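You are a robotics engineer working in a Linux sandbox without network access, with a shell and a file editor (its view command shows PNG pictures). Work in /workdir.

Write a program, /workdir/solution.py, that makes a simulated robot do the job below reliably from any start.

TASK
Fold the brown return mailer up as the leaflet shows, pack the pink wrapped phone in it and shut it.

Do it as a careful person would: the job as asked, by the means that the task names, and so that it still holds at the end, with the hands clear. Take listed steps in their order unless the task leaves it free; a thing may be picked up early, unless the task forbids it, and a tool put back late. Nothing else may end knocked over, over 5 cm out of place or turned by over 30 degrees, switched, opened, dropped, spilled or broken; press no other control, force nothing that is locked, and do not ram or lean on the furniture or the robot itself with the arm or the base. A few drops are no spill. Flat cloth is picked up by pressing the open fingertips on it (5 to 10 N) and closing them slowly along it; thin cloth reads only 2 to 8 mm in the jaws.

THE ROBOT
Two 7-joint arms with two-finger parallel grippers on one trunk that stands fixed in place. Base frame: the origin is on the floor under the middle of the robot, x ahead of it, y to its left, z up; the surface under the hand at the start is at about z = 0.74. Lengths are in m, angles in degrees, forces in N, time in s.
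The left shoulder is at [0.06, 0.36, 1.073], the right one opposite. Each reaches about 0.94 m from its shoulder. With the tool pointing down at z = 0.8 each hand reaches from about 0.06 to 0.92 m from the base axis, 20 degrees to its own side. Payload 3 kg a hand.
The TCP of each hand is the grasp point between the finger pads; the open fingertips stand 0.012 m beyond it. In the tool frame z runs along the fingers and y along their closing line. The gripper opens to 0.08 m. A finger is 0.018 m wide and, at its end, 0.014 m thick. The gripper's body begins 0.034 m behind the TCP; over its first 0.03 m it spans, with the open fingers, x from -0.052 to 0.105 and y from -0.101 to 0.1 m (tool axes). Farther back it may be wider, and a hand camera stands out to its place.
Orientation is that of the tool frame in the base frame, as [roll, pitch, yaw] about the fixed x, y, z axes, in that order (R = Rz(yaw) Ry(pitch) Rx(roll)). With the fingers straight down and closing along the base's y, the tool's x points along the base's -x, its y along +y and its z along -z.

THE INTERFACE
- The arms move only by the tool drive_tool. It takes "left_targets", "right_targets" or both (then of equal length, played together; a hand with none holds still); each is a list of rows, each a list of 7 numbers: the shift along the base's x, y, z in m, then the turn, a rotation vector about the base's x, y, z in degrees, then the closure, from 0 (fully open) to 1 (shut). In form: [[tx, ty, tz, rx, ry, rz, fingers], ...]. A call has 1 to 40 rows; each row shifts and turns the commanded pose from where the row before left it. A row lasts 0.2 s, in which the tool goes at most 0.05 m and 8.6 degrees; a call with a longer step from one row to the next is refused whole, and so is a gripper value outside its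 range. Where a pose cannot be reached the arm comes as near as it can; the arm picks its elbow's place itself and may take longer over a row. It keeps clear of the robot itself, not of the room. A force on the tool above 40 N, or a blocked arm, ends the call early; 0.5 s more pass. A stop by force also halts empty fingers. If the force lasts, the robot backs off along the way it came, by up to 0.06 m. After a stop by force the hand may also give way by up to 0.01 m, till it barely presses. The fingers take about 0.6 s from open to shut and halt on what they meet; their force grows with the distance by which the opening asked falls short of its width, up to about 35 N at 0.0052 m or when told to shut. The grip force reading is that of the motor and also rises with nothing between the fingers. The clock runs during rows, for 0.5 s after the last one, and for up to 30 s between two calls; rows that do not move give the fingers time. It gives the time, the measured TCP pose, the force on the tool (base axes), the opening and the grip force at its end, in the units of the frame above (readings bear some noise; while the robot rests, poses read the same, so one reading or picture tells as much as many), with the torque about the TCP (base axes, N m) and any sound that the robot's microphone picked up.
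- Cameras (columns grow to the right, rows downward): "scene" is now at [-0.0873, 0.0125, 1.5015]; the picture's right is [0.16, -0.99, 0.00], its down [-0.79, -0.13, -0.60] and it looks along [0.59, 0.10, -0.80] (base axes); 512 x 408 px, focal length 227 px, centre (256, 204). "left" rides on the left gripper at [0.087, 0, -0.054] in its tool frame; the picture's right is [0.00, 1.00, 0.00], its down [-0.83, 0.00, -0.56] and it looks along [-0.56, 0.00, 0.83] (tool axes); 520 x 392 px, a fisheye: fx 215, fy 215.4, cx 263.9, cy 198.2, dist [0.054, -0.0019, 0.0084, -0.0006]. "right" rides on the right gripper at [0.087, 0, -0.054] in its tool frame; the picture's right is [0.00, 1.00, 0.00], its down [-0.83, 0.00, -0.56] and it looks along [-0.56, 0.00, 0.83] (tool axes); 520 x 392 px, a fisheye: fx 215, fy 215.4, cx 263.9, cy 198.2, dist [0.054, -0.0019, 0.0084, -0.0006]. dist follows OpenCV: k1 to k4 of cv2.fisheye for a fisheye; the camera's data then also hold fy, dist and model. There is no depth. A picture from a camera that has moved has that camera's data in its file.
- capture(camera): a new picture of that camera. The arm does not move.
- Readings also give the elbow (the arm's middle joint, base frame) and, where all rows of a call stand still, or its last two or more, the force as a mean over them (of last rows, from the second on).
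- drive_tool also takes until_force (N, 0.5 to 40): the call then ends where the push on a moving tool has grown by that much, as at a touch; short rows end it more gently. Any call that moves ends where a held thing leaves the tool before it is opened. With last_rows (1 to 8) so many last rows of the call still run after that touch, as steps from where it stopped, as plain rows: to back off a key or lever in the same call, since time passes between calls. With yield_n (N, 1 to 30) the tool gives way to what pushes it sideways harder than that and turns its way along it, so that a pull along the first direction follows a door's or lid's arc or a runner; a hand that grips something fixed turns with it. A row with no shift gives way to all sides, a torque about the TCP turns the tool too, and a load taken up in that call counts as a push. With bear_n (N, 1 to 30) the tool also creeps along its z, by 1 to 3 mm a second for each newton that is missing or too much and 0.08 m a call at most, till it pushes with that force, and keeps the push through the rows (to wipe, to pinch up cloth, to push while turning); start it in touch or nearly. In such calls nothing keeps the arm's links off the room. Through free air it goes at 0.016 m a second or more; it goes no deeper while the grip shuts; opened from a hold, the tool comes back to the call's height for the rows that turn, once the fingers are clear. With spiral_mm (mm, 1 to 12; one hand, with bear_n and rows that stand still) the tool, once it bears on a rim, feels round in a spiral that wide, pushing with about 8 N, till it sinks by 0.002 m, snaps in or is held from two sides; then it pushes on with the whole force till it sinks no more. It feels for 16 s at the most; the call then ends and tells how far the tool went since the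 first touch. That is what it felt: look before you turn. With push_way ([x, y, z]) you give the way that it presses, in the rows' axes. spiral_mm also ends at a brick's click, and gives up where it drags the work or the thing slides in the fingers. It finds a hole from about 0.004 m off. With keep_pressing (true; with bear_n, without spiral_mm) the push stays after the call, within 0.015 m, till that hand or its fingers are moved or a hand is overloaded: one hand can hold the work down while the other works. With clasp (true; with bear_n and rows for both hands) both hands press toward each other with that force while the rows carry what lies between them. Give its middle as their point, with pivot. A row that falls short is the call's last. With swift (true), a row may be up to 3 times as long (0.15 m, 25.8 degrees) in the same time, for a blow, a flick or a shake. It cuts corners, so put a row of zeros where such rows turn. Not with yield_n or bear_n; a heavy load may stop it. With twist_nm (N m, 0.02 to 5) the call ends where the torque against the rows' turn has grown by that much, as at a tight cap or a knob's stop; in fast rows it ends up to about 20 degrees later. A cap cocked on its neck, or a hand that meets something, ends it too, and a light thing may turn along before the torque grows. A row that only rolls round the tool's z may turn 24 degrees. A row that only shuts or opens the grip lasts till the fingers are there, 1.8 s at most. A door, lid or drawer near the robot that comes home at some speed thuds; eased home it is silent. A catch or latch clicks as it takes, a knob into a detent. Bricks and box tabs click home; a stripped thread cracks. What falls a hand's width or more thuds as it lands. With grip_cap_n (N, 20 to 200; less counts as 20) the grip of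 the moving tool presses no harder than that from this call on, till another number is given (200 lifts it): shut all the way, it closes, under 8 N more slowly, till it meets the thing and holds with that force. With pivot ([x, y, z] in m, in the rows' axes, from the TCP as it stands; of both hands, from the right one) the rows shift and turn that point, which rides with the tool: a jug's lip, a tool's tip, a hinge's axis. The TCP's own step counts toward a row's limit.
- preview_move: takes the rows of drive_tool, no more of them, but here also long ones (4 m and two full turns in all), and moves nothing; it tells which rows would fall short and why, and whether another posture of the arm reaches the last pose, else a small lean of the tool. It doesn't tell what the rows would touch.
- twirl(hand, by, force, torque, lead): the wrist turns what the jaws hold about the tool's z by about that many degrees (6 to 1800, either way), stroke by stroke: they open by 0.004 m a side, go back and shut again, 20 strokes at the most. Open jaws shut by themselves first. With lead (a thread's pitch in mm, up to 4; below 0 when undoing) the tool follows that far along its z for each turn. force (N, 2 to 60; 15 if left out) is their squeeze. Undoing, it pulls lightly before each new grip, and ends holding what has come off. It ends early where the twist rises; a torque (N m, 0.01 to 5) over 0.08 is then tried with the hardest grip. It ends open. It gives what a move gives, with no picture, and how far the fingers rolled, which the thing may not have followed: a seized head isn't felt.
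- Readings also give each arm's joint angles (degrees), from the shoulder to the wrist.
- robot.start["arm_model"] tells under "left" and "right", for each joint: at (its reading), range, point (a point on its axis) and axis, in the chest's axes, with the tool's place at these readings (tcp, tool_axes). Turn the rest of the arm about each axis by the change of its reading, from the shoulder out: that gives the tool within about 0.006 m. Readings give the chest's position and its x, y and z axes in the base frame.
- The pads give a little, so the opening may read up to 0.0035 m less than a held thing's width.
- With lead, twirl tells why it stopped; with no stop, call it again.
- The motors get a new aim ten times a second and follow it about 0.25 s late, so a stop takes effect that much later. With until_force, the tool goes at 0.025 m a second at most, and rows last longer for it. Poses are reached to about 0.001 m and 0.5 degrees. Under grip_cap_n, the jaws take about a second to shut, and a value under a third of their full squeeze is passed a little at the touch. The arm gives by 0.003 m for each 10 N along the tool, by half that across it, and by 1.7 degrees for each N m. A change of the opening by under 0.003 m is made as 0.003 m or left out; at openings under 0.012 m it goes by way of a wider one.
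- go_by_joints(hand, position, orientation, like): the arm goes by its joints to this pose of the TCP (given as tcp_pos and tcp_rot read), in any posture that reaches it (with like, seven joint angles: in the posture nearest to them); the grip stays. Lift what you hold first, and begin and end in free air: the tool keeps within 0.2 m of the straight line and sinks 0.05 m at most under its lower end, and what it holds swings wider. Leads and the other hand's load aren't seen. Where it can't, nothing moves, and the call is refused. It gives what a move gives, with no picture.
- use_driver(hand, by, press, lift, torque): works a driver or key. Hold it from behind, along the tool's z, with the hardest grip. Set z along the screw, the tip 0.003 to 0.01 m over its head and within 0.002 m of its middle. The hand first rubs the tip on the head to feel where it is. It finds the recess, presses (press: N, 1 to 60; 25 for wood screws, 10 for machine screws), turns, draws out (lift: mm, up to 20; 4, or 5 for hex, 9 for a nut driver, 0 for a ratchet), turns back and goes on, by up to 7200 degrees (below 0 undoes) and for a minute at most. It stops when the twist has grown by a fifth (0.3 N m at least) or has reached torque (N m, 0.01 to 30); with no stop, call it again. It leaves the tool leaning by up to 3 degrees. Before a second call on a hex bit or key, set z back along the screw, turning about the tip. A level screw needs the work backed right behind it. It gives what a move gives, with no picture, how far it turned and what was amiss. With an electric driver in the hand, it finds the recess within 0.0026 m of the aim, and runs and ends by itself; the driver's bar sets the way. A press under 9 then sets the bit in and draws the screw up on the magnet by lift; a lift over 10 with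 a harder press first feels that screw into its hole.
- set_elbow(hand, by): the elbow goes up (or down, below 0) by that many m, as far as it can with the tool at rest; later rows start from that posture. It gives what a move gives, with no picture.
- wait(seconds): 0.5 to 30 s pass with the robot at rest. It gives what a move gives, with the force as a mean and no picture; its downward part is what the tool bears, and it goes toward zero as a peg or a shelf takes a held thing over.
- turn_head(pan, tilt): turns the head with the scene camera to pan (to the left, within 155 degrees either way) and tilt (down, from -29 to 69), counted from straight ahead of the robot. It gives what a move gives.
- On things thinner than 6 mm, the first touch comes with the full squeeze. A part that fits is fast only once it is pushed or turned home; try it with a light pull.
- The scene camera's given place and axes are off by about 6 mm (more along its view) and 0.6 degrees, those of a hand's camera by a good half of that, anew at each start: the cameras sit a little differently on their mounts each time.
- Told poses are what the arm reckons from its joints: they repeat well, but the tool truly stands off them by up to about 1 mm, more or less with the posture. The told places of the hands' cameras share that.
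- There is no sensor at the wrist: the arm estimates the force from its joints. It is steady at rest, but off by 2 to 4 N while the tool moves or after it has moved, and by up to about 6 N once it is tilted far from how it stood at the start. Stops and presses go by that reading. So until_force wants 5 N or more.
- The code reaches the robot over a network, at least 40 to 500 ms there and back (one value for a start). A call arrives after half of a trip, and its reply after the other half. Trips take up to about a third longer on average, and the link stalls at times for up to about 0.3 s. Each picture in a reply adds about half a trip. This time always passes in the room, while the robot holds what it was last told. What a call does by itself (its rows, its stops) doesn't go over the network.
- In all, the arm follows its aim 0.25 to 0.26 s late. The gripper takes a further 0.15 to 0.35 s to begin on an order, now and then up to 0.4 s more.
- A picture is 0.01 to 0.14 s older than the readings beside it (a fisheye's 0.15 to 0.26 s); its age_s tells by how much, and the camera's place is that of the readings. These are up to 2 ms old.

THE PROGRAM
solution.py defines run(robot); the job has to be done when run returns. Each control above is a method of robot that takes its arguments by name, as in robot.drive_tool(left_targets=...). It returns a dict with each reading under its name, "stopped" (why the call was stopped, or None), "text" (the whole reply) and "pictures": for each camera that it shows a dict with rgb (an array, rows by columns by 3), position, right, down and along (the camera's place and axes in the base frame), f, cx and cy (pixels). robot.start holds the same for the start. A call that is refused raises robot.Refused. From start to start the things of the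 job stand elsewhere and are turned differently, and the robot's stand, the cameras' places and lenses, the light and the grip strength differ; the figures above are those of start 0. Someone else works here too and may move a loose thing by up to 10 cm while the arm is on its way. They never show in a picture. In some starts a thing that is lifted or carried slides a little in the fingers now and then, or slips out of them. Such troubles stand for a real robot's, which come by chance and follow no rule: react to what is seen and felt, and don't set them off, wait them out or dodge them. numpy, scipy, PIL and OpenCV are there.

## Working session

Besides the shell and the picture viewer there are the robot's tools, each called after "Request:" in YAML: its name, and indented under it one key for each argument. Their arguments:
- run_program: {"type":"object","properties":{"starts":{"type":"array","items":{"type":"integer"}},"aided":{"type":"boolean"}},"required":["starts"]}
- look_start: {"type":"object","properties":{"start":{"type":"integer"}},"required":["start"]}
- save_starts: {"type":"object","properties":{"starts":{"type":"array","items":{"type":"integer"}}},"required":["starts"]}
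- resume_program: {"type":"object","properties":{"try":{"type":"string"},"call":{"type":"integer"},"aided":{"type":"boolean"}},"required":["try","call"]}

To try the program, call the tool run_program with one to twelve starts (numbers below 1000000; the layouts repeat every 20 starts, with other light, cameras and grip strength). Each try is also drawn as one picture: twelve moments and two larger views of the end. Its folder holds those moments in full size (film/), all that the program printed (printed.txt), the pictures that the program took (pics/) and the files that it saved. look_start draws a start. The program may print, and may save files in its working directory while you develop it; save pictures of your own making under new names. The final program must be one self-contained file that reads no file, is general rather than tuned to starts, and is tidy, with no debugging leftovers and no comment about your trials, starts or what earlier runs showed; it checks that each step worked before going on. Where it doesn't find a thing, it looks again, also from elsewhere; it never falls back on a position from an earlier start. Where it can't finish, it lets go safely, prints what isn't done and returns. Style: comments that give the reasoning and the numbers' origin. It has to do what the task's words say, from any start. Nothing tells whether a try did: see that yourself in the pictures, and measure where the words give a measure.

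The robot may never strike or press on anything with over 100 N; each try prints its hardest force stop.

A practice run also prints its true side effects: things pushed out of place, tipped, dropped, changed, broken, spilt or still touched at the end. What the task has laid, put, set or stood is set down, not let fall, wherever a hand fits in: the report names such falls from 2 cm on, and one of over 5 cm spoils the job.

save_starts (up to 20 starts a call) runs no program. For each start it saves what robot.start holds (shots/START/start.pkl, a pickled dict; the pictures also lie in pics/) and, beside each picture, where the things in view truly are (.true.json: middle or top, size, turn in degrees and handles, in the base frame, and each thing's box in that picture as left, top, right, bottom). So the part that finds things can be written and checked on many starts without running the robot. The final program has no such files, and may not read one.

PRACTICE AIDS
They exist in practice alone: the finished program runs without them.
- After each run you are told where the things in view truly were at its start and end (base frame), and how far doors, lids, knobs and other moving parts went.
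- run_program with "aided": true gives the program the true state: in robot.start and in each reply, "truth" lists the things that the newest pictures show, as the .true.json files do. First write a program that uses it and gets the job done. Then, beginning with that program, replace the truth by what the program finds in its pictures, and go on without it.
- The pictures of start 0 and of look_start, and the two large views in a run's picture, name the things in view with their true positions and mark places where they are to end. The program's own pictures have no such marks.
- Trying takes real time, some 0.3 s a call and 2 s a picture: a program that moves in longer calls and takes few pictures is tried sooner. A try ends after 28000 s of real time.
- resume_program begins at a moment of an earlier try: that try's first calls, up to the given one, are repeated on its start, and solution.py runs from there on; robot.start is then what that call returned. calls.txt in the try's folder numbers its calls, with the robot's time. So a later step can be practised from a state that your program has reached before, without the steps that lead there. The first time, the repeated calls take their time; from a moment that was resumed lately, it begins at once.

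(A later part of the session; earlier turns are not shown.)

```bash
cd /workdir; cat src/50_table.py src/60_watch.py
```

```text
# ---------------------------------------------------------------------------------------------
# The table: where there is room, and how to get the blank there
# ---------------------------------------------------------------------------------------------

BLANK_MIDDLE = vec(0, 50)  # of the smallest circle round the flat blank; its weight acts near it
BLANK = lowest(rim(flat_blank(0, 0, 0, 0))[0], 20)


class Needs(NamedTuple):
    """What a stretch of work takes, in the box frame."""

    yaw: float
    card: np.ndarray  # points that the card will occupy
    hands: list  # (hand, pose) at their farthest
    borne: list  # places that need the table under them

    def points(self):
        return lowest(np.vstack([self.card] + [hand_points(pose) for _, pose in self.hands])) @ spin(Z, self.yaw).T


def arm_margin(hand, pose, origins):
    """How far a pose, shifted by each origin, is within what the arm can do."""
    # The wrist's centre lies 207 mm behind the TCP and 88 mm off the tool's axis; it can be
    # 215 to 700 mm from the shoulder. The robot keeps its TCP over 215 mm ahead of its own axis.
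    flange = origins + pose.p - 207 * pose.R[:, 2] - SHOULDERS[hand]
    axial = flange @ pose.R[:, 2]
    wrist = np.hypot(axial, np.sqrt(np.maximum((flange ** 2).sum(-1) - axial ** 2, 0)) - 88)
    return np.minimum.reduce([700 - wrist, wrist - 215, origins[:, 0] + pose.p[0] - 215])


class Table:
    """A map from above, of how far each place is from other things and from the table's edge."""

    CELL = 5.0
    CORNER, FAR_CORNER = vec(0, -750), vec(1200, 900)

    def __init__(self, views, height):
        self.shape = tuple(np.round((self.FAR_CORNER - self.CORNER) / self.CELL).astype(int)[1::-1] + 1)
        self.cells = block_points(self.CORNER, self.FAR_CORNER, self.CELL).reshape(*self.shape, 3)
        places = self.cells + Z * height
        # A thing hides the table behind it from one camera, but seldom from all.
        blue = np.zeros(self.shape, bool)
        for view in views:
            blue |= view.sample(np.where(view.hidden, 1, view.brown), view.pixels(places), 1.0) < 0.25
        blue = ndimage.binary_opening(blue, np.ones((3, 3)))
        labels, count = ndimage.label(blue)
        if not count:
            raise Snag("the table is not found")
        sizes = np.bincount(labels[blue])
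        top = np.argwhere(sizes[labels] * blue > 0.05 * sizes.max())[:, ::-1].astype(np.int32)
        self.top = cv2.fillConvexPoly(np.zeros(self.shape, np.uint8), cv2.convexHull(top), 1) > 0
        self.inside = self.signed_distance(self.top)
        self.things = ~blue & (self.inside > 15)  # the edge itself is ragged in the pictures

    def signed_distance(self, mask):
        return (ndimage.distance_transform_edt(mask) - ndimage.distance_transform_edt(~mask)) * self.CELL

    def index(self, points):
        cell = np.round((points[..., :2] - self.CORNER[:2]) / self.CELL).astype(int)
        return np.clip(cell[..., 1], 0, self.shape[0] - 1), np.clip(cell[..., 0], 0, self.shape[1] - 1)

    def distance_from(self, points):
        clear = np.ones(self.shape, bool)
        clear[self.index(points)] = False
        return ndimage.distance_transform_edt(clear) * self.CELL

    def disregard(self, outlines, margin):
        """Take things of the job, given by convex outlines, off the map."""
        mask = np.zeros(self.shape, np.uint8)
        for outline in outlines:
            cv2.fillConvexPoly(mask, cv2.convexHull(np.column_stack(self.index(outline)[::-1]).astype(np.int32)), 1)
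        self.things &= ndimage.distance_transform_edt(mask == 0) * self.CELL > margin
        labels, _ = ndimage.label(self.things)
        self.things &= np.bincount(labels.ravel())[labels] > 12  # smaller specks are glints and fringes
        self.room = self.signed_distance(~self.things)
        # What stands tall, like a leaflet, hides the table up to its far edge. The rest are trays.
        at_far_edge = self.things & (self.inside[self.index(self.cells + 45 * X)] < 0)
        self.headroom = self.signed_distance(~(np.isin(labels, labels[at_far_edge]) & self.things))

    def margin(self, needs, origins):
        """The least clearance, support or reach to spare, with the box frame at each origin."""
        points, turn = needs.points(), spin(Z, needs.yaw)
        cells, height = self.index(origins[:, None] + points), points[:, 2]
        # Trays are under 30 mm high. Tall things taper by a fifth of their height: easels lean more.
        margins = [np.maximum(self.room[cells], height - 30).min(1), (self.headroom[cells] + 0.2 * height).min(1)]
        margins += [self.inside[self.index(origins + turn @ place)] for place in needs.borne]
        margins += [arm_margin(hand, pose.turned(turn), origins) for hand, pose in needs.hands]
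        return np.min(margins, axis=0)

    def best_spot(self, needs, liked):
        origins = liked + square(200, 10)
        margin = self.margin(needs, origins)
        best = np.argmax(np.minimum(margin, 25) - 0.04 * np.linalg.norm(origins - liked, axis=1))
        if margin[best] < -5:
            raise Snag("there is no room on the table to work")
        return origins[best]


def wall_needs():
    """Raising the front and back walls, the lid pointing to the robot's left."""
    hands = [(RIGHT, on_front(20).moved(-25 * Y)), (LEFT, on_back(5).moved(25 * Y)), (RIGHT, BACK_HOLD),
             (RIGHT, prising(0, 0)), (LEFT, on_back(125))]
    # The side flaps sweep a circle when the blank is turned afterwards.
    circle = np.array([spin(Z, -angle) @ vec(x, y) for angle in range(0, 91, 6)
                       for x in (-187, 187) for y in (-46, 46)])
    return Needs(0, np.vstack([BLANK, circle]), hands, [vec(-160, -50), vec(-160, 50), vec(0, 100), vec(60, -60)])


def side_needs():
    """Folding the ears and side walls and packing, the front wall facing the robot."""
    hands = [(RIGHT, on_phone(Phone(vec(0, 0), 0), X))]
    for side in SIDES:
        worker, holder = hand_at(side), hand_at(-side)
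        hands += [(worker, under_side(side, 16).moved(side * 25 * X)), (worker, at_ear(side, 1, 58, -20, 85)),
                  (worker, past_ear(side, 1, 34, 20)), (worker, raising_side(side, 22).moved(side * 15 * X)),
                  (holder, ear_hold(side)), (holder, on_front_wall(-42 * side, 22, 25, 48))]
    card = block_points(vec(-191, -55), vec(191, 55), 20)
    turning = np.array([spin(Z, angle) @ vec(187, y) for angle in range(0, 91, 6) for y in (-46, 46)])
    return Needs(-90, np.vstack([card, turning]), hands, [vec(x, y) for x in (-160, 160) for y in (-60, 60)])


def lid_needs():
    """Creasing the wings and the tuck flap, and shutting the lid."""
    hands = [(RIGHT, on_tuck(30, 45).moved(-50 * Y)), (LEFT, hooking(LEFT, 30).moved(30 * Y))]
    hands += [(hand_at(side), folding_wing(side, -20, 24).moved(side * 40 * X)) for side in SIDES]
    hands += [(LEFT, on_lid_top(1, -35, 60, 50)), (RIGHT, on_lid_top(-1, -15, 60, 50))]
    card = block_points(vec(-96, -55), vec(96, 55), 20)
    return Needs(-90, card, hands, [vec(x, y) for x in (-100, 100) for y in (-80, 60)])


def plan_slide(table, state, goal):
    """The cheapest way to slide the flat blank to goal, at yaw 0, with changes of cage.

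    Returns the first cage, the poses (x, y, yaw) for it, and the poses of the whole way.
    """
    spacing, half, yaws = 15.0, 16, np.arange(0, 360, 7.5)
    size = 2 * half + 1
    middles = goal + BLANK_MIDDLE + square(half * spacing, spacing)
    toll = np.full((len(CAGES), len(yaws), size, size), np.inf)
    for cage, turn in np.ndindex(toll.shape[:2]):
        axes, poses = spin(Z, yaws[turn]), caging(cage, yaws[turn], 8, 1)
        # The hands stay side by side within 55 degrees, or one arm would reach over the other.
        if abs((axes @ poses[LEFT].R[:, 0])[1]) > cos(55):
            borne = list(BLANK_MIDDLE + square(35, 70))
            margin = table.margin(Needs(yaws[turn], BLANK, list(poses.items()), borne), middles - axes @ BLANK_MIDDLE)
            toll[cage, turn] = 1 + (np.maximum(20 - margin, 0) / 5).reshape(size, size) ** 2
    toll[..., [0, -1], :] = toll[..., [0, -1]] = np.inf
    # In mm of way: a change of cage, 7.5 degrees of turn, a cell along x or y.
    moves = [(0, 1, 300)] + [(axis, by, length) for axis, length in ((1, 20), (2, 15), (3, 15)) for by in (1, -1)]
    cost = np.full(toll.shape, np.inf)
    cost[0, 0, half, half] = 0
    while True:
        options = np.array([np.roll(cost, -by, axis) + length * toll for axis, by, length in moves])
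        if not (options.min(0) < cost).any():
            break
        cost = np.minimum(cost, options.min(0))
    middle = vec(state["x"], state["y"]) + spin(Z, state["yaw"]) @ BLANK_MIDDLE
    cell = np.clip(np.round((middle - goal - BLANK_MIDDLE)[:2] / spacing).astype(int) + half, 1, size - 2)
    turn = int(round(state["yaw"] / 7.5)) % len(yaws)
    first = int(np.argmin((cost + 100 * toll)[:, turn, cell[0], cell[1]]))
    node = [first, turn, *cell]
    if toll[tuple(node)] > 37:  # 10 mm into another thing
        raise Snag("there is no room for the fingers at the blank's edges")
    way, length = [np.r_[middle[:2], state["yaw"]]], None
    while cost[tuple(node)] > 0:
        axis, by, _ = moves[np.argmin(options[(slice(None), *node)])]
        node[axis] = (node[axis] + by) % toll.shape[axis]
        if axis == 0 and length is None:
            length = len(way)
        way.append(np.r_[middles[node[2] * size + node[3], :2], way[-1][2] + wrap(yaws[node[1]] - way[-1][2])])
    way.append(np.r_[(goal + BLANK_MIDDLE)[:2], way[-1][2] - wrap(way[-1][2])])
    way = np.array([np.r_[pose[:2] - (spin(Z, pose[2]) @ BLANK_MIDDLE)[:2], pose[2]] for pose in way])
    # Round the lattice's corners off, keeping both ends.
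    stretch = ndimage.uniform_filter1d(np.pad(way[:length], ((1, 1), (0, 0)), "edge"), 3, axis=0, mode="nearest")
    return first, stretch, way


def plan_parking(table, phone, swept):
    """The nearest place for the phone off the swept ground, where the right hand can get at it."""
    away = table.distance_from(swept)
    origins = phone.middle + square(400, 10)
    best = None
    for yaw in range(150, 301, 30):  # the hand's camera toward the robot or its right
        lying = Phone(vec(0, 0), 0)
        needs = Needs(yaw, lying.outline(), [(RIGHT, on_phone(lying, X))], [vec(-70, 0), vec(70, 0)])
        gap = away[table.index(origins[:, None] + Phone(vec(0, 0), yaw).outline())].min(1)
        margin = np.minimum(table.margin(needs, origins), gap - 10)
        merit = np.minimum(margin, 20) - 0.02 * np.linalg.norm(origins - phone.middle, axis=1)
        if best is None or merit.max() > best[0]:
            best = merit.max(), margin[merit.argmax()], Phone(origins[merit.argmax()], yaw)
    if best[1] < 0:
        raise Snag("there is no room to put the phone aside")
    return best[2]


# ---------------------------------------------------------------------------------------------
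# Keeping track of the mailer and the phone
# ---------------------------------------------------------------------------------------------

# In the base frame: over the leaflets' 265 mm, and out of the head camera's view of the work.
REST = {hand: Pose(vec(430, 380 * OUTWARD[hand], 335), upright(OUTWARD[hand] * Y), OPEN) for hand in HANDS}
PLACE = {"x": 15.0, "y": 15.0, "yaw": 6.0}  # prior standard deviations of the mailer's pose
CAMERAS = ("scene", LEFT, RIGHT)
HEAD_PAN, HEAD_TILT = 8, 56  # toward the middle of both arms' reach


def lookouts(swing):
    """Both hands over the mailer, their cameras swung from the outside toward the robot."""
    cameras = {hand: spin(Z, OUTWARD[hand] * swing) @ Y * OUTWARD[hand] for hand in HANDS}
    return {hand: Pose(vec(0, 160 * OUTWARD[hand], TRAVEL), leaning(camera, 12, camera), OPEN)
            for hand, camera in cameras.items()}


def apart(state, other):
    """How far two poses of the mailer differ; a degree counts as 3 mm, as at its rim."""
    return max(np.hypot(state["x"] - other["x"], state["y"] - other["y"]), 3 * abs(wrap(state["yaw"] - other["yaw"])))


class Watch:
    """Finds the mailer and the phone, and keeps the arms' frame on the mailer."""

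    def __init__(self, robot):
        self.robot, self.arms = robot, Arms(robot)
        self.mounts = {camera: np.zeros(6) for camera in CAMERAS}
        self.table = self.box = self.phone = None
        self.loose = set()  # the creases that may have turned since the last look
        self.views = []

    def capture(self, cameras=CAMERAS):
        hands = {hand: self.arms.reading(hand) for hand in HANDS}
        self.views = [View(camera, self.robot.capture(camera=camera)["pictures"][camera], hands, self.mounts)
                      for camera in cameras]
        return self.views

    def believe(self, state):
        self.box = state
        self.arms.set_frame(state["x"], state["y"], state["yaw"])

    def expect(self, angles):
        """Note what a step should make of these creases, for the next look to check."""
        self.box = dict(self.box, **angles)
        self.loose |= set(angles)

    def fly(self, targets):
        """Straight up, across over the lid, and straight down."""
        self.arms.reach({hand: [self.arms.aimed(hand).at_least(TRAVEL), target.at_least(TRAVEL), target]
                         for hand, target in targets.items()})

    def fly_in_base(self, targets):
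        for hand in targets:
            self.arms.gather(hand)
        self.fly({hand: self.arms.to_frame(hand, pose.moved(Z * self.arms.table[hand]))
                  for hand, pose in targets.items()})

    def rest(self, hands=HANDS):
        self.fly_in_base({hand: REST[hand] for hand in hands})

    def look_out(self, swing):
        poses = lookouts(swing)
        middle = rim(self.box)[0].mean(0)
        origin = self.table.best_spot(Needs(0, np.zeros((0, 3)), list(poses.items()), []),
                                      vec(max(middle[0], 400), middle[1]))
        self.fly_in_base({hand: pose.moved(origin) for hand, pose in poses.items()})
        return self.capture()

    def survey(self):
        """Find the blank, the phone and the free part of the table, and calibrate the cameras."""
        arms = self.arms
        # The hands may start over a leaflet, so they draw back before they turn.
        arms.set_frame(0, 0, 0)
        arms.reach({hand: [arms.aimed(hand)._replace(p=vec(430, arms.aimed(hand).p[1], 335)), REST[hand]]
                    for hand in HANDS})
        wide = self.find_blank()
        near = self.look_out(0)
        self.believe(fit(near, self.box, PLACE).state)
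        self.feel_table()
        near += self.look_out(90)
        for mount in self.mounts.values():
            mount[:] = 0
        height = np.mean(list(arms.table.values()))
        result = fit(wide + near, dict(self.box, z=height), PLACE, (10, 7, 5, 3, 3, 3, 3), calibrate=True)
        if result.support() < 0.7:
            raise Snag("the blank was moved while it was being measured")
        self.believe(result.state)
        self.map_table(wide + near)

    def find_blank(self):
        views, height = [], self.arms.table[LEFT]
        for pan in (HEAD_PAN, 40, -25):
            self.arms.take(self.robot.turn_head(pan=pan, tilt=HEAD_TILT))
            views += self.capture()
            table = Table(views, height)
            cells = table.cells[::2, ::2][table.things[::2, ::2]]
            cells = cells[views[-3].sample(views[-3].evidence, views[-3].pixels(cells + Z * height)[None])[0] > 0]
            if not len(cells):
                continue
            # The blank fits into its own outline fairly well in three ways, so its edges must decide.
            guesses = [search(views, flat_blank(0, 0, 0, height), cells, sector + np.arange(-12, 13, 6))
                       for sector in range(0, 360, 30)]
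            state = max((fit(views, guess, PLACE, (10, 10, 7, 5)) for guess in guesses), key=Fit.support).state
            result = fit(views, state, PLACE, (10, 7, 5, 3, 3, 3), calibrate=True)
            self.phone = find_phone(views, height)
            if result.support() > 0.6 and self.phone:
                self.believe(result.state)
                self.map_table(views)
                return views
        raise Snag("the flat mailer and the phone are not both to be seen")

    def map_table(self, views):
        self.table = Table(views, self.box["z"])
        self.table.disregard(np.split(rim(self.box)[0], RIM_STARTS), 12)
        self.table.disregard([self.phone.outline()], 20)

    def feel_table(self):
        """Each arm errs by a millimetre, a third of the card's edge; so each touches the card."""
        arms = self.arms
        # On the base panel and the lid, or on the base's two ends, whichever lie more side by side.
        pair = (vec(0, -30), vec(0, 150)) if abs(cos(self.box["yaw"])) > 0.7 else (vec(-90, 20), vec(90, 20))
        poses = {}
        for hand, point in zip(HANDS, sorted(pair, key=lambda point: -(arms.axes @ point)[1])):
            outward = (point - np.mean(pair, axis=0)) / 90
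            poses[hand] = touching(point + 2 * HALF_CARD * Z, leaning(outward, 8, outward), 0, HALF_FINGER)
        self.fly({hand: pose.moved(Z * 60) for hand, pose in poses.items()})
        arms.move({hand: [pose.moved(Z * 20).slow(20)] for hand, pose in poses.items()})
        for height in np.arange(7.5, -16, -2.5):
            arms.move({hand: [pose.moved(Z * height).slow(4)] for hand, pose in poses.items()}, still=1)
            felt = {hand: arms.actual(hand).p[2] - pose.p[2] for hand, pose in poses.items()}
            if min(felt.values()) > height + 2:
                for hand in HANDS:
                    arms.table[hand] += felt[hand] + PAD_GIVE
                return
        raise Snag("the fingers do not meet the card")

    def locate(self, views):
        """Fit the mailer from where it should be, or else from wherever it is found nearby."""
        spread = dict(PLACE, **{crease: 15.0 if crease in self.loose else 2.0 for crease in CREASES})
        loose = [crease for crease in CREASES if crease in self.loose]
        for reach in (40, 140):
            state = search(views, self.box, square(reach, reach / 14), np.linspace(-1, 1, 13) * reach / 4)
            state = fit(views, state, PLACE, (10, 7)).state
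            result = fit(views, scan(views, state, loose), spread)
            if result.support() > 0.7:
                return result
        return None

    def look(self):
        for swing in (0, 60):
            result = self.locate(self.look_out(swing))
            if result:
                self.believe(result.state)
                self.loose.clear()
                self.phone = find_phone(self.views, self.box["z"]) or self.phone
                return
        raise Snag("the mailer is not to be seen where it should be")

    def seek_phone(self):
        """With the right hand high and out of the way; the head turns back afterwards."""
        self.rest([RIGHT])
        for pan in (HEAD_PAN, -25, 40):
            self.arms.take(self.robot.turn_head(pan=pan, tilt=HEAD_TILT))
            phone = find_phone(self.capture(), self.box["z"])
            if phone:
                break
        self.arms.take(self.robot.turn_head(pan=HEAD_PAN, tilt=HEAD_TILT))
        if phone is None:
            raise Snag("the phone is not to be seen")
        return phone

    def approach(self, targets, elbow_in=None):
        """Fly to just short of the card and make sure, from close by, that it is still there."""
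        for hand in HANDS:
            self.arms.set_posture(hand, ELBOW_IN if hand == elbow_in else ELBOW_OUT)
        self.fly(targets)
        result = fit(self.capture(), self.box, dict(x=3.0, y=3.0, yaw=1.0), (7, 5, 3, 3))
        if result.support() < 0.5 or apart(result.state, self.box) > 6:
            raise Snag("the mailer has been moved")
        self.believe(result.state)

    def carry(self, poses, way, speed, turn):
        """Take hands that hold the mailer along poses (x, y, yaw) of it, at mm and degrees a row."""
        places = [np.array([self.box["x"], self.box["y"], self.box["yaw"]])]
        for place in way:
            change = place - places[-1]
            change[2] = wrap(change[2])
            count = int(np.ceil(max(np.hypot(*change[:2]) / speed, abs(change[2]) / turn)))
            places += list(places[-1] + np.outer(np.arange(1, count + 1) / max(count, 1), change))
        self.arms.set_frame(0, 0, 0)
        self.box = dict(self.box, **dict(zip(PLACE, places[-1])))
        try:
            self.arms.move({hand: [pose.turned(spin(Z, yaw)).moved(vec(x, y)) for x, y, yaw in places]
                            for hand, pose in poses.items()})
        finally:
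            self.believe(self.box)
```

```bash
cd /workdir; cat src/30_sight.py; cat dev/job.py dev/c1.py mk.sh rs.sh
```

```text
# ---------------------------------------------------------------------------------------------
# Seeing
# ---------------------------------------------------------------------------------------------

# Hues are log ratios of the channels, taken against the table in the same picture. That cancels
# light and colour cast: in log(red / blue) grey lies 0.5 above the table and the card 0.95.
CARD_HUE = 0.95
MOUNT_SPREAD = {"scene": (8.0, 0.7), LEFT: (4.0, 0.45), RIGHT: (4.0, 0.45)}  # mm, degrees
FISHEYE_RIM = 250  # px; beyond it the fisheye's picture is black


class View:
    """A picture with its camera. mounts maps each camera to its error: 3 shifts, then 3 turns."""

    def __init__(self, camera, picture, hands, mounts):
        self.camera, self.picture, self.mounts = camera, picture, mounts
        self.told_place = np.multiply(picture["position"], 1000)
        told = np.column_stack([picture["right"], picture["down"], picture["along"]])
        self.told_axes = Rotation.from_matrix(told).as_matrix()
        self.fisheye = picture.get("model") == "fisheye"
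        self.focal = np.array([picture["f"], picture.get("fy", picture["f"])])
        self.centre = np.array([picture["cx"], picture["cy"]])
        self.shape = picture["rgb"].shape[:2]
        self.hidden = self.hidden_by(hands)
        self.sort_colours()

    def sort_colours(self):
        # The 8 keeps the grain of dark pixels from swinging the ratios.
        rgb = cv2.GaussianBlur(self.picture["rgb"].astype(np.float32), (0, 0), 0.7) + 8
        red, green, blue = np.log(rgb).transpose(2, 0, 1)
        warm, greenish = red - blue, green - (red + blue) / 2
        bluish = (warm < -0.25) & ~self.hidden
        if bluish.sum() < 500:
            raise Snag("the table is not in the picture")
        table = np.median(warm[bluish])
        self.brown = (warm - table) / CARD_HUE
        # The wrapping lacks green by 0.2 to 0.25 against table and card alike.
        self.pink = (greenish - np.median(greenish[bluish]) < -0.12) & (self.brown > 0.5) & (self.brown < 1.15)
        # Nil on card of any brightness, its dark cut edges included, and linear across a blur.
        self.not_card = rgb[..., 2] - rgb[..., 0] * np.float32(np.exp(-table - CARD_HUE))
        self.evidence = np.clip((self.brown - 0.74) * 5, -1, 1) * ~(self.hidden | self.pink)

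    def place(self):
        mount = self.mounts[self.camera]
        turn = Rotation.from_rotvec(mount[3:], degrees=True).as_matrix()
        return self.told_place + self.told_axes @ mount[:3], self.told_axes @ turn

    def distort(self, angle):
        return angle * np.polyval([*self.picture["dist"][::-1], 1], angle ** 2)

    def pixels(self, points):
        origin, axes = self.place()
        local = (points - origin) @ axes
        if self.fisheye:
            radius = np.maximum(np.hypot(local[..., 0], local[..., 1]), 1e-9)
            scale = self.distort(np.minimum(np.arctan2(radius, local[..., 2]), 1.7)) / radius
        else:
            scale = 1 / np.maximum(local[..., 2], 20)
        return local[..., :2] * scale[..., None] * self.focal + self.centre

    def rays(self, pixels):
        flat = (pixels - self.centre) / self.focal
        if self.fisheye:
            radius = np.maximum(np.linalg.norm(flat, axis=-1, keepdims=True), 1e-9)
            angles = np.linspace(0, 1.7, 200)
            angle = np.interp(radius, self.distort(angles), angles)
            local = np.concatenate([flat / radius * np.sin(angle), np.cos(angle)], axis=-1)
        else:
            local = np.concatenate([flat, np.ones_like(flat[..., :1])], axis=-1)
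        return local @ self.place()[1].T

    def hidden_by(self, hands):
        """The pixels that show a hand, or nothing at all; worked out on every fourth."""
        rows, columns = self.shape
        grid = np.stack(np.meshgrid(np.arange(1.5, columns, 4), np.arange(1.5, rows, 4)), axis=-1)
        rays, origin = self.rays(grid), self.place()[0]
        hidden = self.fisheye & (np.linalg.norm(grid - self.centre, axis=-1) > FISHEYE_RIM)
        for hand, pose in hands.items():
            start, along = (origin - pose.p) @ pose.R, rays @ pose.R + 1e-9
            for low, high in hand_blocks(pose.w)[:-1 if hand == self.camera else None]:
                a, b = (low - 2 - start) / along, (high + 2 - start) / along
                enter, leave = np.minimum(a, b).max(-1), np.maximum(a, b).min(-1)
                hidden |= (enter < leave) & (leave > 0)
        hidden = cv2.dilate(hidden.astype(np.uint8), np.ones((3, 3), np.uint8))
        return cv2.resize(hidden, (columns, rows), interpolation=cv2.INTER_NEAREST) > 0

    @staticmethod
    def sample(image, pixels, outside=0.0):
        pixels = pixels.astype(np.float32)
        return cv2.remap(image.astype(np.float32, copy=False), pixels[..., 0], pixels[..., 1],
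                         cv2.INTER_LINEAR, borderValue=outside)

    def silhouette(self, points, normals):
        mask = np.zeros(self.shape, np.uint8)
        for depth in np.linspace(-HALF_CARD, HALF_CARD, 3):
            outlines = np.round(self.pixels(points + depth * normals) * 8).astype(np.int32)
            for outline in np.split(outlines, RIM_STARTS):
                cv2.fillPoly(mask, [outline], 1, shift=3)
        return mask

    def edges(self, points, tangents, normals, reach):
        """Match the silhouette of the model with the card's edges within reach px.

        Returns the samples that should show, their points, the picture's normals there and the
        distances to the edges found (nan where there is none).
        """
        middle = self.pixels(points)
        along = self.pixels(points + tangents) - middle
        length = np.linalg.norm(along, axis=1, keepdims=True)
        across = along[:, ::-1] * (1, -1) / np.maximum(length, 1e-9)
        # Each sample may bound the silhouette to either side, with the face that lies that way.
        index = np.tile(np.flatnonzero(length[:, 0] > 0.08), 2)
        across = across[index] * np.repeat((1, -1), len(index) // 2)[:, None]
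        face = np.sign(((self.pixels(points + normals) - middle)[index] * across).sum(1))
        corner = points[index] + HALF_CARD * face[:, None] * normals[index]
        start = self.pixels(corner)
        probes = start[:, None] + np.array([2.0, 4.0])[:, None] * across[:, None]
        covered = self.silhouette(points, normals) | self.hidden
        shows = self.sample(covered, probes, 1.0).max(1) < 0.5
        shows &= self.sample(self.hidden, (start - 3 * across)[:, None], 1.0)[:, 0] < 0.5
        index, corner, across, start = index[shows], corner[shows], across[shows], start[shows]
        if not len(index):
            return index, corner, across, np.zeros(0)
        offsets = np.arange(-reach - 3, reach + 4)
        line = start[:, None] + offsets[:, None] * across[:, None]
        level, brown = self.sample(self.not_card, line), self.sample(self.brown, line)
        slope = np.gradient(level, axis=1)
        before, here, after = slope[:, 2:-4], slope[:, 3:-3], slope[:, 4:-2]
        inside = np.maximum(brown[:, :-6], brown[:, 1:-5])
        outside = np.minimum(brown[:, 6:], brown[:, 5:-1])
        good = (here >= before) & (here > after) & (here > 1.5) & (inside > 0.66) & (outside < 0.62)
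        good &= inside - outside > 0.3
        merit = good * np.sqrt(np.abs(here)) * np.exp(-(offsets[3:-3] / reach) ** 2)
        best = np.arange(len(index)), merit.argmax(1)
        curve = np.minimum(before[best] - 2 * here[best] + after[best], -1e-6)
        distance = offsets[3:-3][best[1]] + (before[best] - after[best]) / (2 * curve)
        return index, corner, across, np.where(good[best], distance, np.nan)


def overlap(views, state):
    """How well the model's silhouettes cover what is brown, in pixels."""
    points, _, normals = rim(state)
    return sum(float((view.silhouette(points, normals) * view.evidence).sum()) for view in views)


def square(half, spacing):
    """Level shifts on a square grid about zero."""
    line = np.arange(-half, half + 1e-6, spacing)
    return np.array([vec(x, y) for x in line for y in line])


def search(views, state, shifts, turns):
    """The state, shifted and turned so that most of its surface falls on brown."""
    points = rim(state)[0]
    middles = np.array([part.mean(0) for part in np.split(points, RIM_STARTS)])[RIM_OWNER]
    origin = vec(state["x"], state["y"])
    surface = (0.85 * points + 0.15 * middles)[::8] - origin
    scores = np.zeros((len(turns), len(shifts)))
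    for row, turn in zip(scores, turns):
        places = surface @ spin(Z, turn).T + origin + shifts[:, None]
        for view in views:
            row += view.sample(view.evidence, view.pixels(places)).mean(1)
    # Among equals, the smallest change.
    scores -= 1e-5 * (np.abs(turns)[:, None] + np.linalg.norm(shifts, axis=1))
    turn, shift = np.unravel_index(scores.argmax(), scores.shape)
    return dict(state, x=state["x"] + shifts[shift, 0], y=state["y"] + shifts[shift, 1],
                yaw=wrap(state["yaw"] + turns[turn]))


def scan(views, state, creases):
    """Try each crease at all its angles. One that the silhouettes can't tell stays as expected."""
    expected, state = state, dict(state)
    for crease in list(creases) * 2:
        angles = np.r_[state[crease], np.arange(-72 if crease == "lid" else -24, 115, 6.0)]
        scores = [overlap(views, dict(state, **{crease: angle})) for angle in angles]
        state[crease] = angles[np.argmax(scores - 1.5 * np.abs(angles - expected[crease]))]
    return state


def motions(state, keys, index, points):
    """How the given rim points move with one unit of each of the keys of a state."""
    origins, axes = panel_frames(state)
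    per_degree = np.radians(1)
    columns = []
    for key in keys:
        if key in ("x", "y", "z"):
            columns.append(np.broadcast_to(np.eye(3)["xyz".index(key)], points.shape))
        elif key == "yaw":
            columns.append(np.cross(Z, points - vec(state["x"], state["y"])) * per_degree)
        else:
            # The blank rocks about the back wall's crease, as a whole.
            panel = list(PANELS).index("back" if key == "rock" else key)
            carried = True if key == "rock" else MOVES[RIM_OWNER[index], panel - 1][:, None]
            columns.append(np.cross(axes[panel][:, 0], points - origins[panel]) * per_degree * carried)
    return np.stack(columns, axis=-1)


class Fit(NamedTuple):
    state: dict
    doubt: dict  # the standard error left in each key that was free
    found: np.ndarray  # for each panel, how many edge points were found where the model has them
    sought: np.ndarray  # ... and how many should have shown

    def support(self, *names):
        panels = [list(PANELS).index(name) for name in names or PANELS]
        return self.found[panels].sum() / max(self.sought[panels].sum(), 1)


def fit(views, state, spread, reaches=(10, 7, 5, 3, 3), calibrate=False):
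    """Gauss-Newton fit of the model's silhouettes to the card's edges in all views.

    spread gives the keys that may change, each with its prior standard deviation. With calibrate,
    the errors of the cameras' mounts are fitted too, and changed in place.
    """
    keys, state = list(spread), dict(state)
    cameras = sorted({view.camera for view in views}) if calibrate else []
    mounts = views[0].mounts
    prior = np.r_[[spread[key] for key in keys], *[np.repeat(MOUNT_SPREAD[c], 3) for c in cameras]]
    gone = np.r_[np.zeros(len(keys)), *[mounts[c] for c in cameras]]
    for reach in reaches:
        normal, pull = np.diag(prior ** -2.0), -gone / prior ** 2
        found, sought = np.zeros((2, len(PANELS)))
        shape = rim(state)
        for view in views:
            index, points, across, distance = view.edges(*shape, reach)
            sought += np.bincount(RIM_OWNER[index], minlength=len(PANELS))
            found += np.bincount(RIM_OWNER[index], np.abs(distance) < 1.5, len(PANELS))
            seen = ~np.isnan(distance)
            if seen.sum() < 5:
                continue
            index, points, across, distance = index[seen], points[seen], across[seen], distance[seen]
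            here = view.pixels(points)
            gradient = np.column_stack([((view.pixels(points + e) - here) * across).sum(1) for e in (X, Y, Z)])
            jacobian = np.zeros((len(index), len(prior)))
            jacobian[:, :len(keys)] = np.einsum("ni,nik->nk", gradient, motions(state, keys, index, points))
            if calibrate:
                origin, axes = view.place()
                first = len(keys) + 6 * cameras.index(view.camera)
                jacobian[:, first:first + 3] = -gradient @ axes
                jacobian[:, first + 3:first + 6] = np.radians(np.cross(gradient, points - origin) @ axes)
            # Neighbours on an edge err alike, so each counts as if it were good to 1.5 px only.
            weight = 1 / (1 + (distance / (reach / 3)) ** 2) ** 2 / 1.5 ** 2
            normal += jacobian.T @ (jacobian * weight[:, None])
            pull += jacobian.T @ (distance * weight)
        change = np.linalg.solve(normal, pull)
        gone += change
        for key, value in zip(keys, change):
            state[key] += value
        for camera, value in zip(cameras, change[len(keys):].reshape(-1, 6)):
            mounts[camera] += value
    return Fit(state, dict(zip(keys, np.sqrt(np.diag(np.linalg.inv(normal))))), found, sought)


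PHONE_LENGTH, PHONE_WIDTH, PHONE_HEIGHT = 126.0, 56.0, 22.0
SLEEVE_LENGTH = 110.0  # the pink part; the phone's black end stands out of it


class Phone(NamedTuple):
    middle: np.ndarray  # in the base frame, with z = 0
    yaw: float

    def outline(self):
        return block_points(-vec(PHONE_LENGTH, PHONE_WIDTH) / 2, vec(PHONE_LENGTH, PHONE_WIDTH) / 2, 14) \
            @ spin(Z, self.yaw).T + self.middle


def find_phone(views, floor):
    """The phone, if it lies level at that height, from the nearest view that shows all of it."""
    found = []
    for view in views:
        pink = view.pink & ~view.hidden
        count, labels = cv2.connectedComponents(cv2.dilate(pink.astype(np.uint8), np.ones((3, 3), np.uint8)))
        sizes = np.bincount(labels[pink], minlength=count)
        for label in np.flatnonzero(sizes > 60):
            hull = cv2.convexHull(np.argwhere(pink & (labels == label))[:, ::-1].astype(np.int32))
            inside = cv2.fillConvexPoly(np.zeros(view.shape, np.uint8), hull, 1) > 0
            # Red parts have a pink fringe, but are red within.
            if sizes[label] < 0.25 * inside.sum() or (view.brown[inside] > 1.3).mean() > 0.1:
                continue
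            origin, rays = view.place()[0], view.rays(hull[:, 0].astype(float))
            cut_off = view.sample(view.hidden, hull + 2 * square(1, 1)[:, :2], 1.0).any()
            if cut_off or rays[:, 2].max() > -0.2:
                continue
            # A block's plan is where its silhouette, cast on its top and on its bottom, overlaps.
            top, bottom = ((origin + rays * (floor + z - origin[2]) / rays[:, 2:])[:, :2].astype(np.float32)
                           for z in (PHONE_HEIGHT - 3, 5))
            area, plan = cv2.intersectConvexConvex(top, bottom)
            if area < 100:
                continue
            middle, size, yaw = cv2.minAreaRect(plan)
            if abs(max(size) - SLEEVE_LENGTH) > 12 or abs(min(size) - PHONE_WIDTH) > 12:
                continue
            yaw += 90 * (size[0] < size[1])
            along = spin(Z, yaw) @ X
            ends = vec(*middle, floor + 17) + np.outer((1, -1), along) * (SLEEVE_LENGTH / 2 + 9)
            light = view.sample(view.picture["rgb"].max(axis=2), view.pixels(ends)[None], 255)[0]
            middle = vec(*middle) + along * np.sign(light[1] - light[0]) * (PHONE_LENGTH - SLEEVE_LENGTH) / 2
            found.append((np.linalg.norm(middle + Z * floor - origin), Phone(middle, yaw)))
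    return min(found, key=lambda entry: entry[0])[1] if found else None


# ---- development runner ----
import pickle, base64, zlib, traceback
TN={'front':'fwall','back':'bwall','lid':'lid','tuck':'tuck'}
for s_,n_ in((1,'R'),(-1,'L')):
    for a_,b_ in(('outer','out'),('top','top'),('inner','inn'),('front ear','fear'),('back ear','bear'),('wing','wing')): TN[named(a_,s_)]=n_+b_
def truestate(T,box):
    m=T['brown return mailer']; s=dict(box,x=1000*m['centre'][0],y=1000*m['centre'][1],yaw=m['yaw'])
    for k,n in TN.items():
        if n in T and 'now' in T[n]: s[k]=T[n]['now']
    return s
CHEAT=False; STOP=None; RESUME=None; TRACE=False; RELOOK=False
class Dev(Job):
    def look(self):
        loose=set(self.loose)
        try: super().look()
        except Snag as e:
            print('  look failed',e)
            if not CHEAT: raise
        T=self.robot.T; b=self.box
        if 'brown return mailer' in T:
            t=truestate(T,b)
            print('  look n%d t%.0f'%(self.robot.n-1,self.arms.reply['t']),fi([b[k] for k in PLACE]),'err',fi([b['x']-t['x'],b['y']-t['y'],wrap(b['yaw']-t['yaw'])],1),'s%.2f'%self.support,
                  ' '.join('%s=%d/%d'%(TN[k],round(b[k]),round(t[k])) for k in CREASES if k in loose or abs(b[k]-t[k])>4))
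            if CHEAT and (apart(b,t)>4 or max(abs(b[k]-t[k]) for k in CREASES)>8): self.believe(t); self.loose.clear(); print('   cheat')
        else: print('  look n%d t%.0f'%(self.robot.n-1,self.arms.reply['t']),fi([b[k] for k in PLACE]),'s%.2f'%self.support,' '.join('%s=%d'%(TN[k],round(b[k])) for k in CREASES if k in loose))
        if TRACE: print('   ',jt(self.arms))
        self.snap()
    support=0
    def locate(self,views):
        self.dump('locate',views); r=super().locate(views); self.support=r.support() if r else 0; return r
    def dump(self,tag,views):
        with open('looks.pkl','ab') as f: pickle.dump(dict(tag=tag,n=self.robot.n-1,box=self.box,loose=set(self.loose),mounts={k:v.copy() for k,v in self.mounts.items()}),f)
    def approach(self,targets,**kw):
        b=self.box
        try: super().approach(targets,**kw)
        finally: self.dump('approach',self.views)
        if 'brown return mailer' in self.robot.T:
            t=truestate(self.robot.T,b); e=lambda b:fi([b['x']-t['x'],b['y']-t['y'],wrap(b['yaw']-t['yaw'])],1)
            if apart(self.box,t)>1.6: print('  glance',e(b),'->',e(self.box))
    def snap(self):
        d={k:v for k,v in self.__dict__.items() if k not in('robot','arms','views','table','spots','phone')}
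        d=dict(job=d,table=self.table.__dict__,phone=tuple(self.phone),spots=[(n.yaw,len(n.hands),o) for n,o in self.spots],arms=dict(table=self.arms.table,aim={h:tuple(p) for h,p in self.arms.aim.items()}))
        d['table']={k:v for k,v in d['table'].items() if k in('things','top','shape')}
        pickle.dump(d,open('snap_%d.pkl'%(self.robot.n-1+self.n0),'wb'))
    n0=0
    def restore(self,d):
        self.__dict__.update(d['job']); self.phone=Phone(*d['phone']); self.believe(self.box)
        tb=self.table=Table.__new__(Table); tb.__dict__.update(d['table']); tb.cells=block_points(tb.CORNER,tb.FAR_CORNER,tb.CELL).reshape(*tb.shape,3); tb.inside=tb.signed_distance(tb.top); tb.disregard([vec(0,-750)[None]],1)
        N={(n.yaw,len(n.hands)):n for n in(wall_needs(),side_needs(),lid_needs())}; self.spots=[(N[y,k],o) for y,k,o in d['spots']]
        self.arms.table=d['arms']['table']; self.arms.aim={h:Pose(*p) for h,p in d['arms']['aim'].items()}
    def until(self,what,done,step,**kw):
        self.stage=getattr(self,'stage',0)+1
        if self.stage<self.skip: return
        if STOP and self.stage>STOP: raise SystemExit
        print(self.stage,what); super().until(what,done,step,**kw)
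        if self.stage==1: print('  spots',[fi(o[:2]) for n,o in self.spots],'tab',fi(self.arms.table.values(),1)); self.snap()
    skip=0
def run(robot):
    robot=Spy(robot); job=Dev(robot)
    if RESUME:
        d=pickle.loads(zlib.decompress(base64.b64decode(RESUME[1]))); job.restore(d); job.skip=job.stage; job.stage=0; job.n0=RESUME[0]
        k=3-len(job.spots); job.spots=[job.spots[0]]*k+job.spots
    try:
        if RESUME and RELOOK: job.look()
        job.run(); print('DONE')
    except SystemExit: pass
    except (Snag,robot.Refused) as e: print('NOT DONE',job.undone,e); job.let_go()
    except Exception: print(traceback.format_exc()[-900:])
    print('t',job.arms.reply['t'],jt(job.arms))
RESUME=(47,"eJzt3X1sE+cdwHGbvBBeshWq0Letc7eqikrLKKtGJ7rZIyt0NaCNtVLVCiE7MVxKYmf2WZCWiuyFhKwOfXuYKkHfNnUgjU1th9bRTXUG25hg2ibGqlIhNP7q0FjXlAraais725fUgQTii++55+6+XwkId/ecfx+/HIYE6Knd9mFtoNjDojlX80AqLgof1Hemskk9U/y4LtOaSCZEbk4y29nVPW91ayqdmNeZ7dDbY+l0rFvkZq5OJ1pTyYyezrbq4kmRqyseKXJTk22lQ54U0cBm0RKMiz6xUjRHg9H6zUKblqtr07u7EoUlU9bcJvq3lPbW5IK3ixUrVtx1zqj4XTSgi3h/y/z3QztDL1w/O9Jx47aBd6fPGZyWScc37AoMvnnFnbUn1v0r/Pcbl33x8KE388f/8sOa+uNH8sJYlqvtSKzRhdagzSgMoTWWj9BknPQ36xfW7Rqqidzz7sKH/ryqMTLrjp1XZObURpb8vP7ul1YeyF919OCsRfH94QUHP7hv/jX7w8WT1qXb12oXO+tLN+Te0XY1RJp/NvD052p/kX+gf9ayHzRePvj9RzIntvYczP9jkX4yM7AzHG348ardRw4XR83mauKpDaU7fU06lTTOX5+rz7TGOmJp407SmloaWubu/dSOp36XF73G7eVq47HWdUK7qbDn9CsLvp3Y/Wy4tKemo73N3HHsvp7Yo4ePmDtq9ezIkq5v1O4/ffl75skaUlk9kQ7NvcXcO2fuJ+/ZtGCvua5eT3V9vO/M9Pc+uzvwhrmvoT2ZLF+5b8WZb52645i5d2aREkrEyo54Yu/X3n5i5QnziBkFxugDvvCnXV95efZb5gFT17cn13688/lPdH73t50nw6Pmvnl477KZS8TSy/6aL5t7ZN8Hpz6fGTz56/youUf2Hvry9LPNuZfzF8w9csSnn21qfn36qQvmHjkg2PjRITHt5Ki5R3Ye/t8/t+cue93cGdxgbt6SGXhs0x82RszN3ebmX76Yff73B+4f3vygufn6536657XP9Jmba7pj680dV9ZftWf5K/uGH+d0yniclwbMsrm6jlQqkxCPGndJNtmWKryir80Yz5JESNcSoXhHLLkupKdCsdCadCIRynSldGP+jpjeqiXaCqsauzRj0er25GotlmwT/cZ1QY+tTYjolNzUTLarK5XWzUEGwvtuff+Gf5cGMW5Yj8U7EualRIsZr3fjsNm5Ke1lr3htzoWv95aGaLA0fPFExqKtLQ1DgbJNvYbfeHgvfBUuN16IQ72icCvxW8qvKxvHuq4s3r4wGJhEQZuazEy2ZhdYWbJ9YEXFNoLVFNsJVpJsL1g9sc1e9cS2g1UjSwCrJZYBVkosBawSWRJYHbEssDJiaWBVyBLBaohlgpUQSwWrQJYMdlws2+u4WD7YYbITYEfFjoCdFDsDdpDsFNgxsWNgp8TOgR0iOwl2ROwo2Amxs2AHyE6DpYud9koXO80t5DuwVLHT1lK+A0skOw0dyXdgWWKnmeX5DixF7LRxVIABA3Y3WIbYaeLoAAMGDBgwYIUCDBgwYMCAFQowYMCAAQNWKMCAAQMGDFihAAMGDBgwYIUCDBgwYMCAFQowYMCAAQNWKMCAAQMGDFihAAMGDBgwYIUCDBgwYMCAFQowYMCAAQNWKMCAAQN2kxcwYMCAAQNWKcCA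AQMGDFihAAMGDBgwYIUCDBiwq8H2ewE7G2DAgAEDBqxQgAEDBgwYsEIBBgwYMGDACgUYMGDAgAErFGDAgAEDBqxQgAEDBgwYsEIBBgwYMGDACgUYMGDAgAErFGDAgAEDBqxQgAEDBgwYsEIBBgwYMGDACgUYMGDAgAErFGDAgAEDVlkMGDBgV4NleAE7GWDAgF0NluIF7GBywAqJ/QaW5HVeLA0q1e6kqsI8RCEiIiIiIiIiIiIiIiIiIiIiIiIiIiIiIiIiIiIiIiIiokrb1mx+IHQRz9XrWntybUZoDdqMaGCz0Br7xErRHA0ujwajQ71Ce6Z/8faF1f8XKTz2L3pcOsCA/Qd2esTqVg2wm+6SqjyjXfUsqALYXc/7aoFdI64a2C3kKoLdIa4m2B3i4UaNXQF39H1m+5gqVNHTwRP5Tlzha979VXqVc30VX9eVaPjqbGmp68hjjFzB8JYWOdtFwRW883CN2Aaw2mRbwCqLJ+Udf7WEyS1mE1hdsm1gVcX2gRUV2whWk2wrWEWxvWAFxTaD1SNPbtYJgFUT2w9WTCwBrBq5PHO6CY84QbDC4gqbKNgz4gmDvUKuAOwNcSVgT4grAntBDNjjXi5a6oIrei6OP69rvFb+h7nJnUY20PqkgC2dRrbP+qQXnXly95bUqgP23SPsHrAFL+CKziMbaHlQwBbPIxtoeVDAFs8jG2h5UK+AeadlM1i6z/qoFx/aNWALXsAVnEc2z/KggC2eRzbP8qCALZ5HNs/yoNUCOy+WDJbNszxolcCydWNULbBrvm6pamC3BNjr4Gr9bsk9AQYM2OmRJxdgwICdHnly+Q1swQvYVQEGDBiwq5ILVuG+kgZW5Qki3es02Qmws+Sg+e38v1hZPlY1JlVHLCnAXg+w1/MbuCq/trkqwF4PsNcD7PkAez3AXg+w1/MdWJ0/uJSav7RERESkQH567+G3t5YB77+7vPAR9Sx43N8eeQscHDunx6p+40C9B74EFLDrAwzYn2DviAED9hiYqxZgn4K9IwYMGLC78x3Yf+KJgj0jnjDYK2LAXhdXAPaGuBKwJ8SAEXtNXBnYA+IKwe4XA/a6GDBgj4G5agEG7PIAAwbs7gB7HcwfAQAG7PIAAwbs7gB7HcynlwADdnmAAQN2d74D87VLgAG7PMCAPQbmq6a9rQ3wl0wB+xXsHTFgwN7yTkTs9IRVzi/OkfziHMkvTiIiIiIiIiIiIiIiIpKRbz7v5KdPKZr5kBwY6//HIyIiIiIiIiIiIiIiIiIiIiIiIiIiIiIiIiIiIiIiIiIiIiIiIiIiUrttr00pfSB0Ec/m6rq0VDIhtAZtRjSwWWiNfWKlaI4GozXGT5r6W65ctPfsj04f/V4kvGdLyws3rxkcPk9hefRwr8jVZbpSekasMlYFonXjn6i4anBjpPhjz/2R8hP1ibt+cu7cuWjjJZb3PHTR5fWXWP5ct7ns6+ctT+RqY+nOjHhYNGv9he+u1m7Smloahjo2fOeRUF9E9Bqn064rbbz3b8ffGrrW3JjN1cTaO4sLr24e/+anHTrx9rn8xshjTY833f54JlI8cWBrpHDzY6yK1vQW1935x7N9G7557Na9pWHfCQde/epTb8w/cNumwIML/rvsP+Fhxpl7F+8+uuNgfvjH4e09pePyhdtZGrm7tHFpZElP8QPdME1g6MCOV7d/+OI1g0X4RwMTHfpL5tB5c+hfmUPnzxs6XOnQ2Wx23v8BI+27Dg==")
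CHEAT=True; STOP=7; TRACE=True; RELOOK=True
#!/bin/bash
# usage: mk.sh [devfile...]  : builds solution.py from src/ (+ dev hooks)
cd /workdir
if [ $# -eq 0 ]; then cat src/*.py > solution.py; else cat src/*.py dev/hook.py "$@" > solution.py; fi
python3 -m py_compile solution.py && echo built $(wc -l < solution.py)
#!/bin/bash
# usage: rs.sh run call "flags" [extra dev files] : builds a solution that resumes from runs/run/snap_call.pkl
cd /workdir
python3 - "$1" "$2" "$3" <<'P'
import sys,glob,zlib,base64
f=glob.glob('runs/%s*/snap_%s.pkl'%(sys.argv[1],sys.argv[2]))[0]
open('dev/c1.py','w').write('RESUME=(%s,"%s")\n%s\n'%(sys.argv[2],base64.b64encode(zlib.compress(open(f,'rb').read())).decode(),sys.argv[3]))
print(f)
P
shift 3
./mk.sh dev/job.py dev/c1.py "$@"
```

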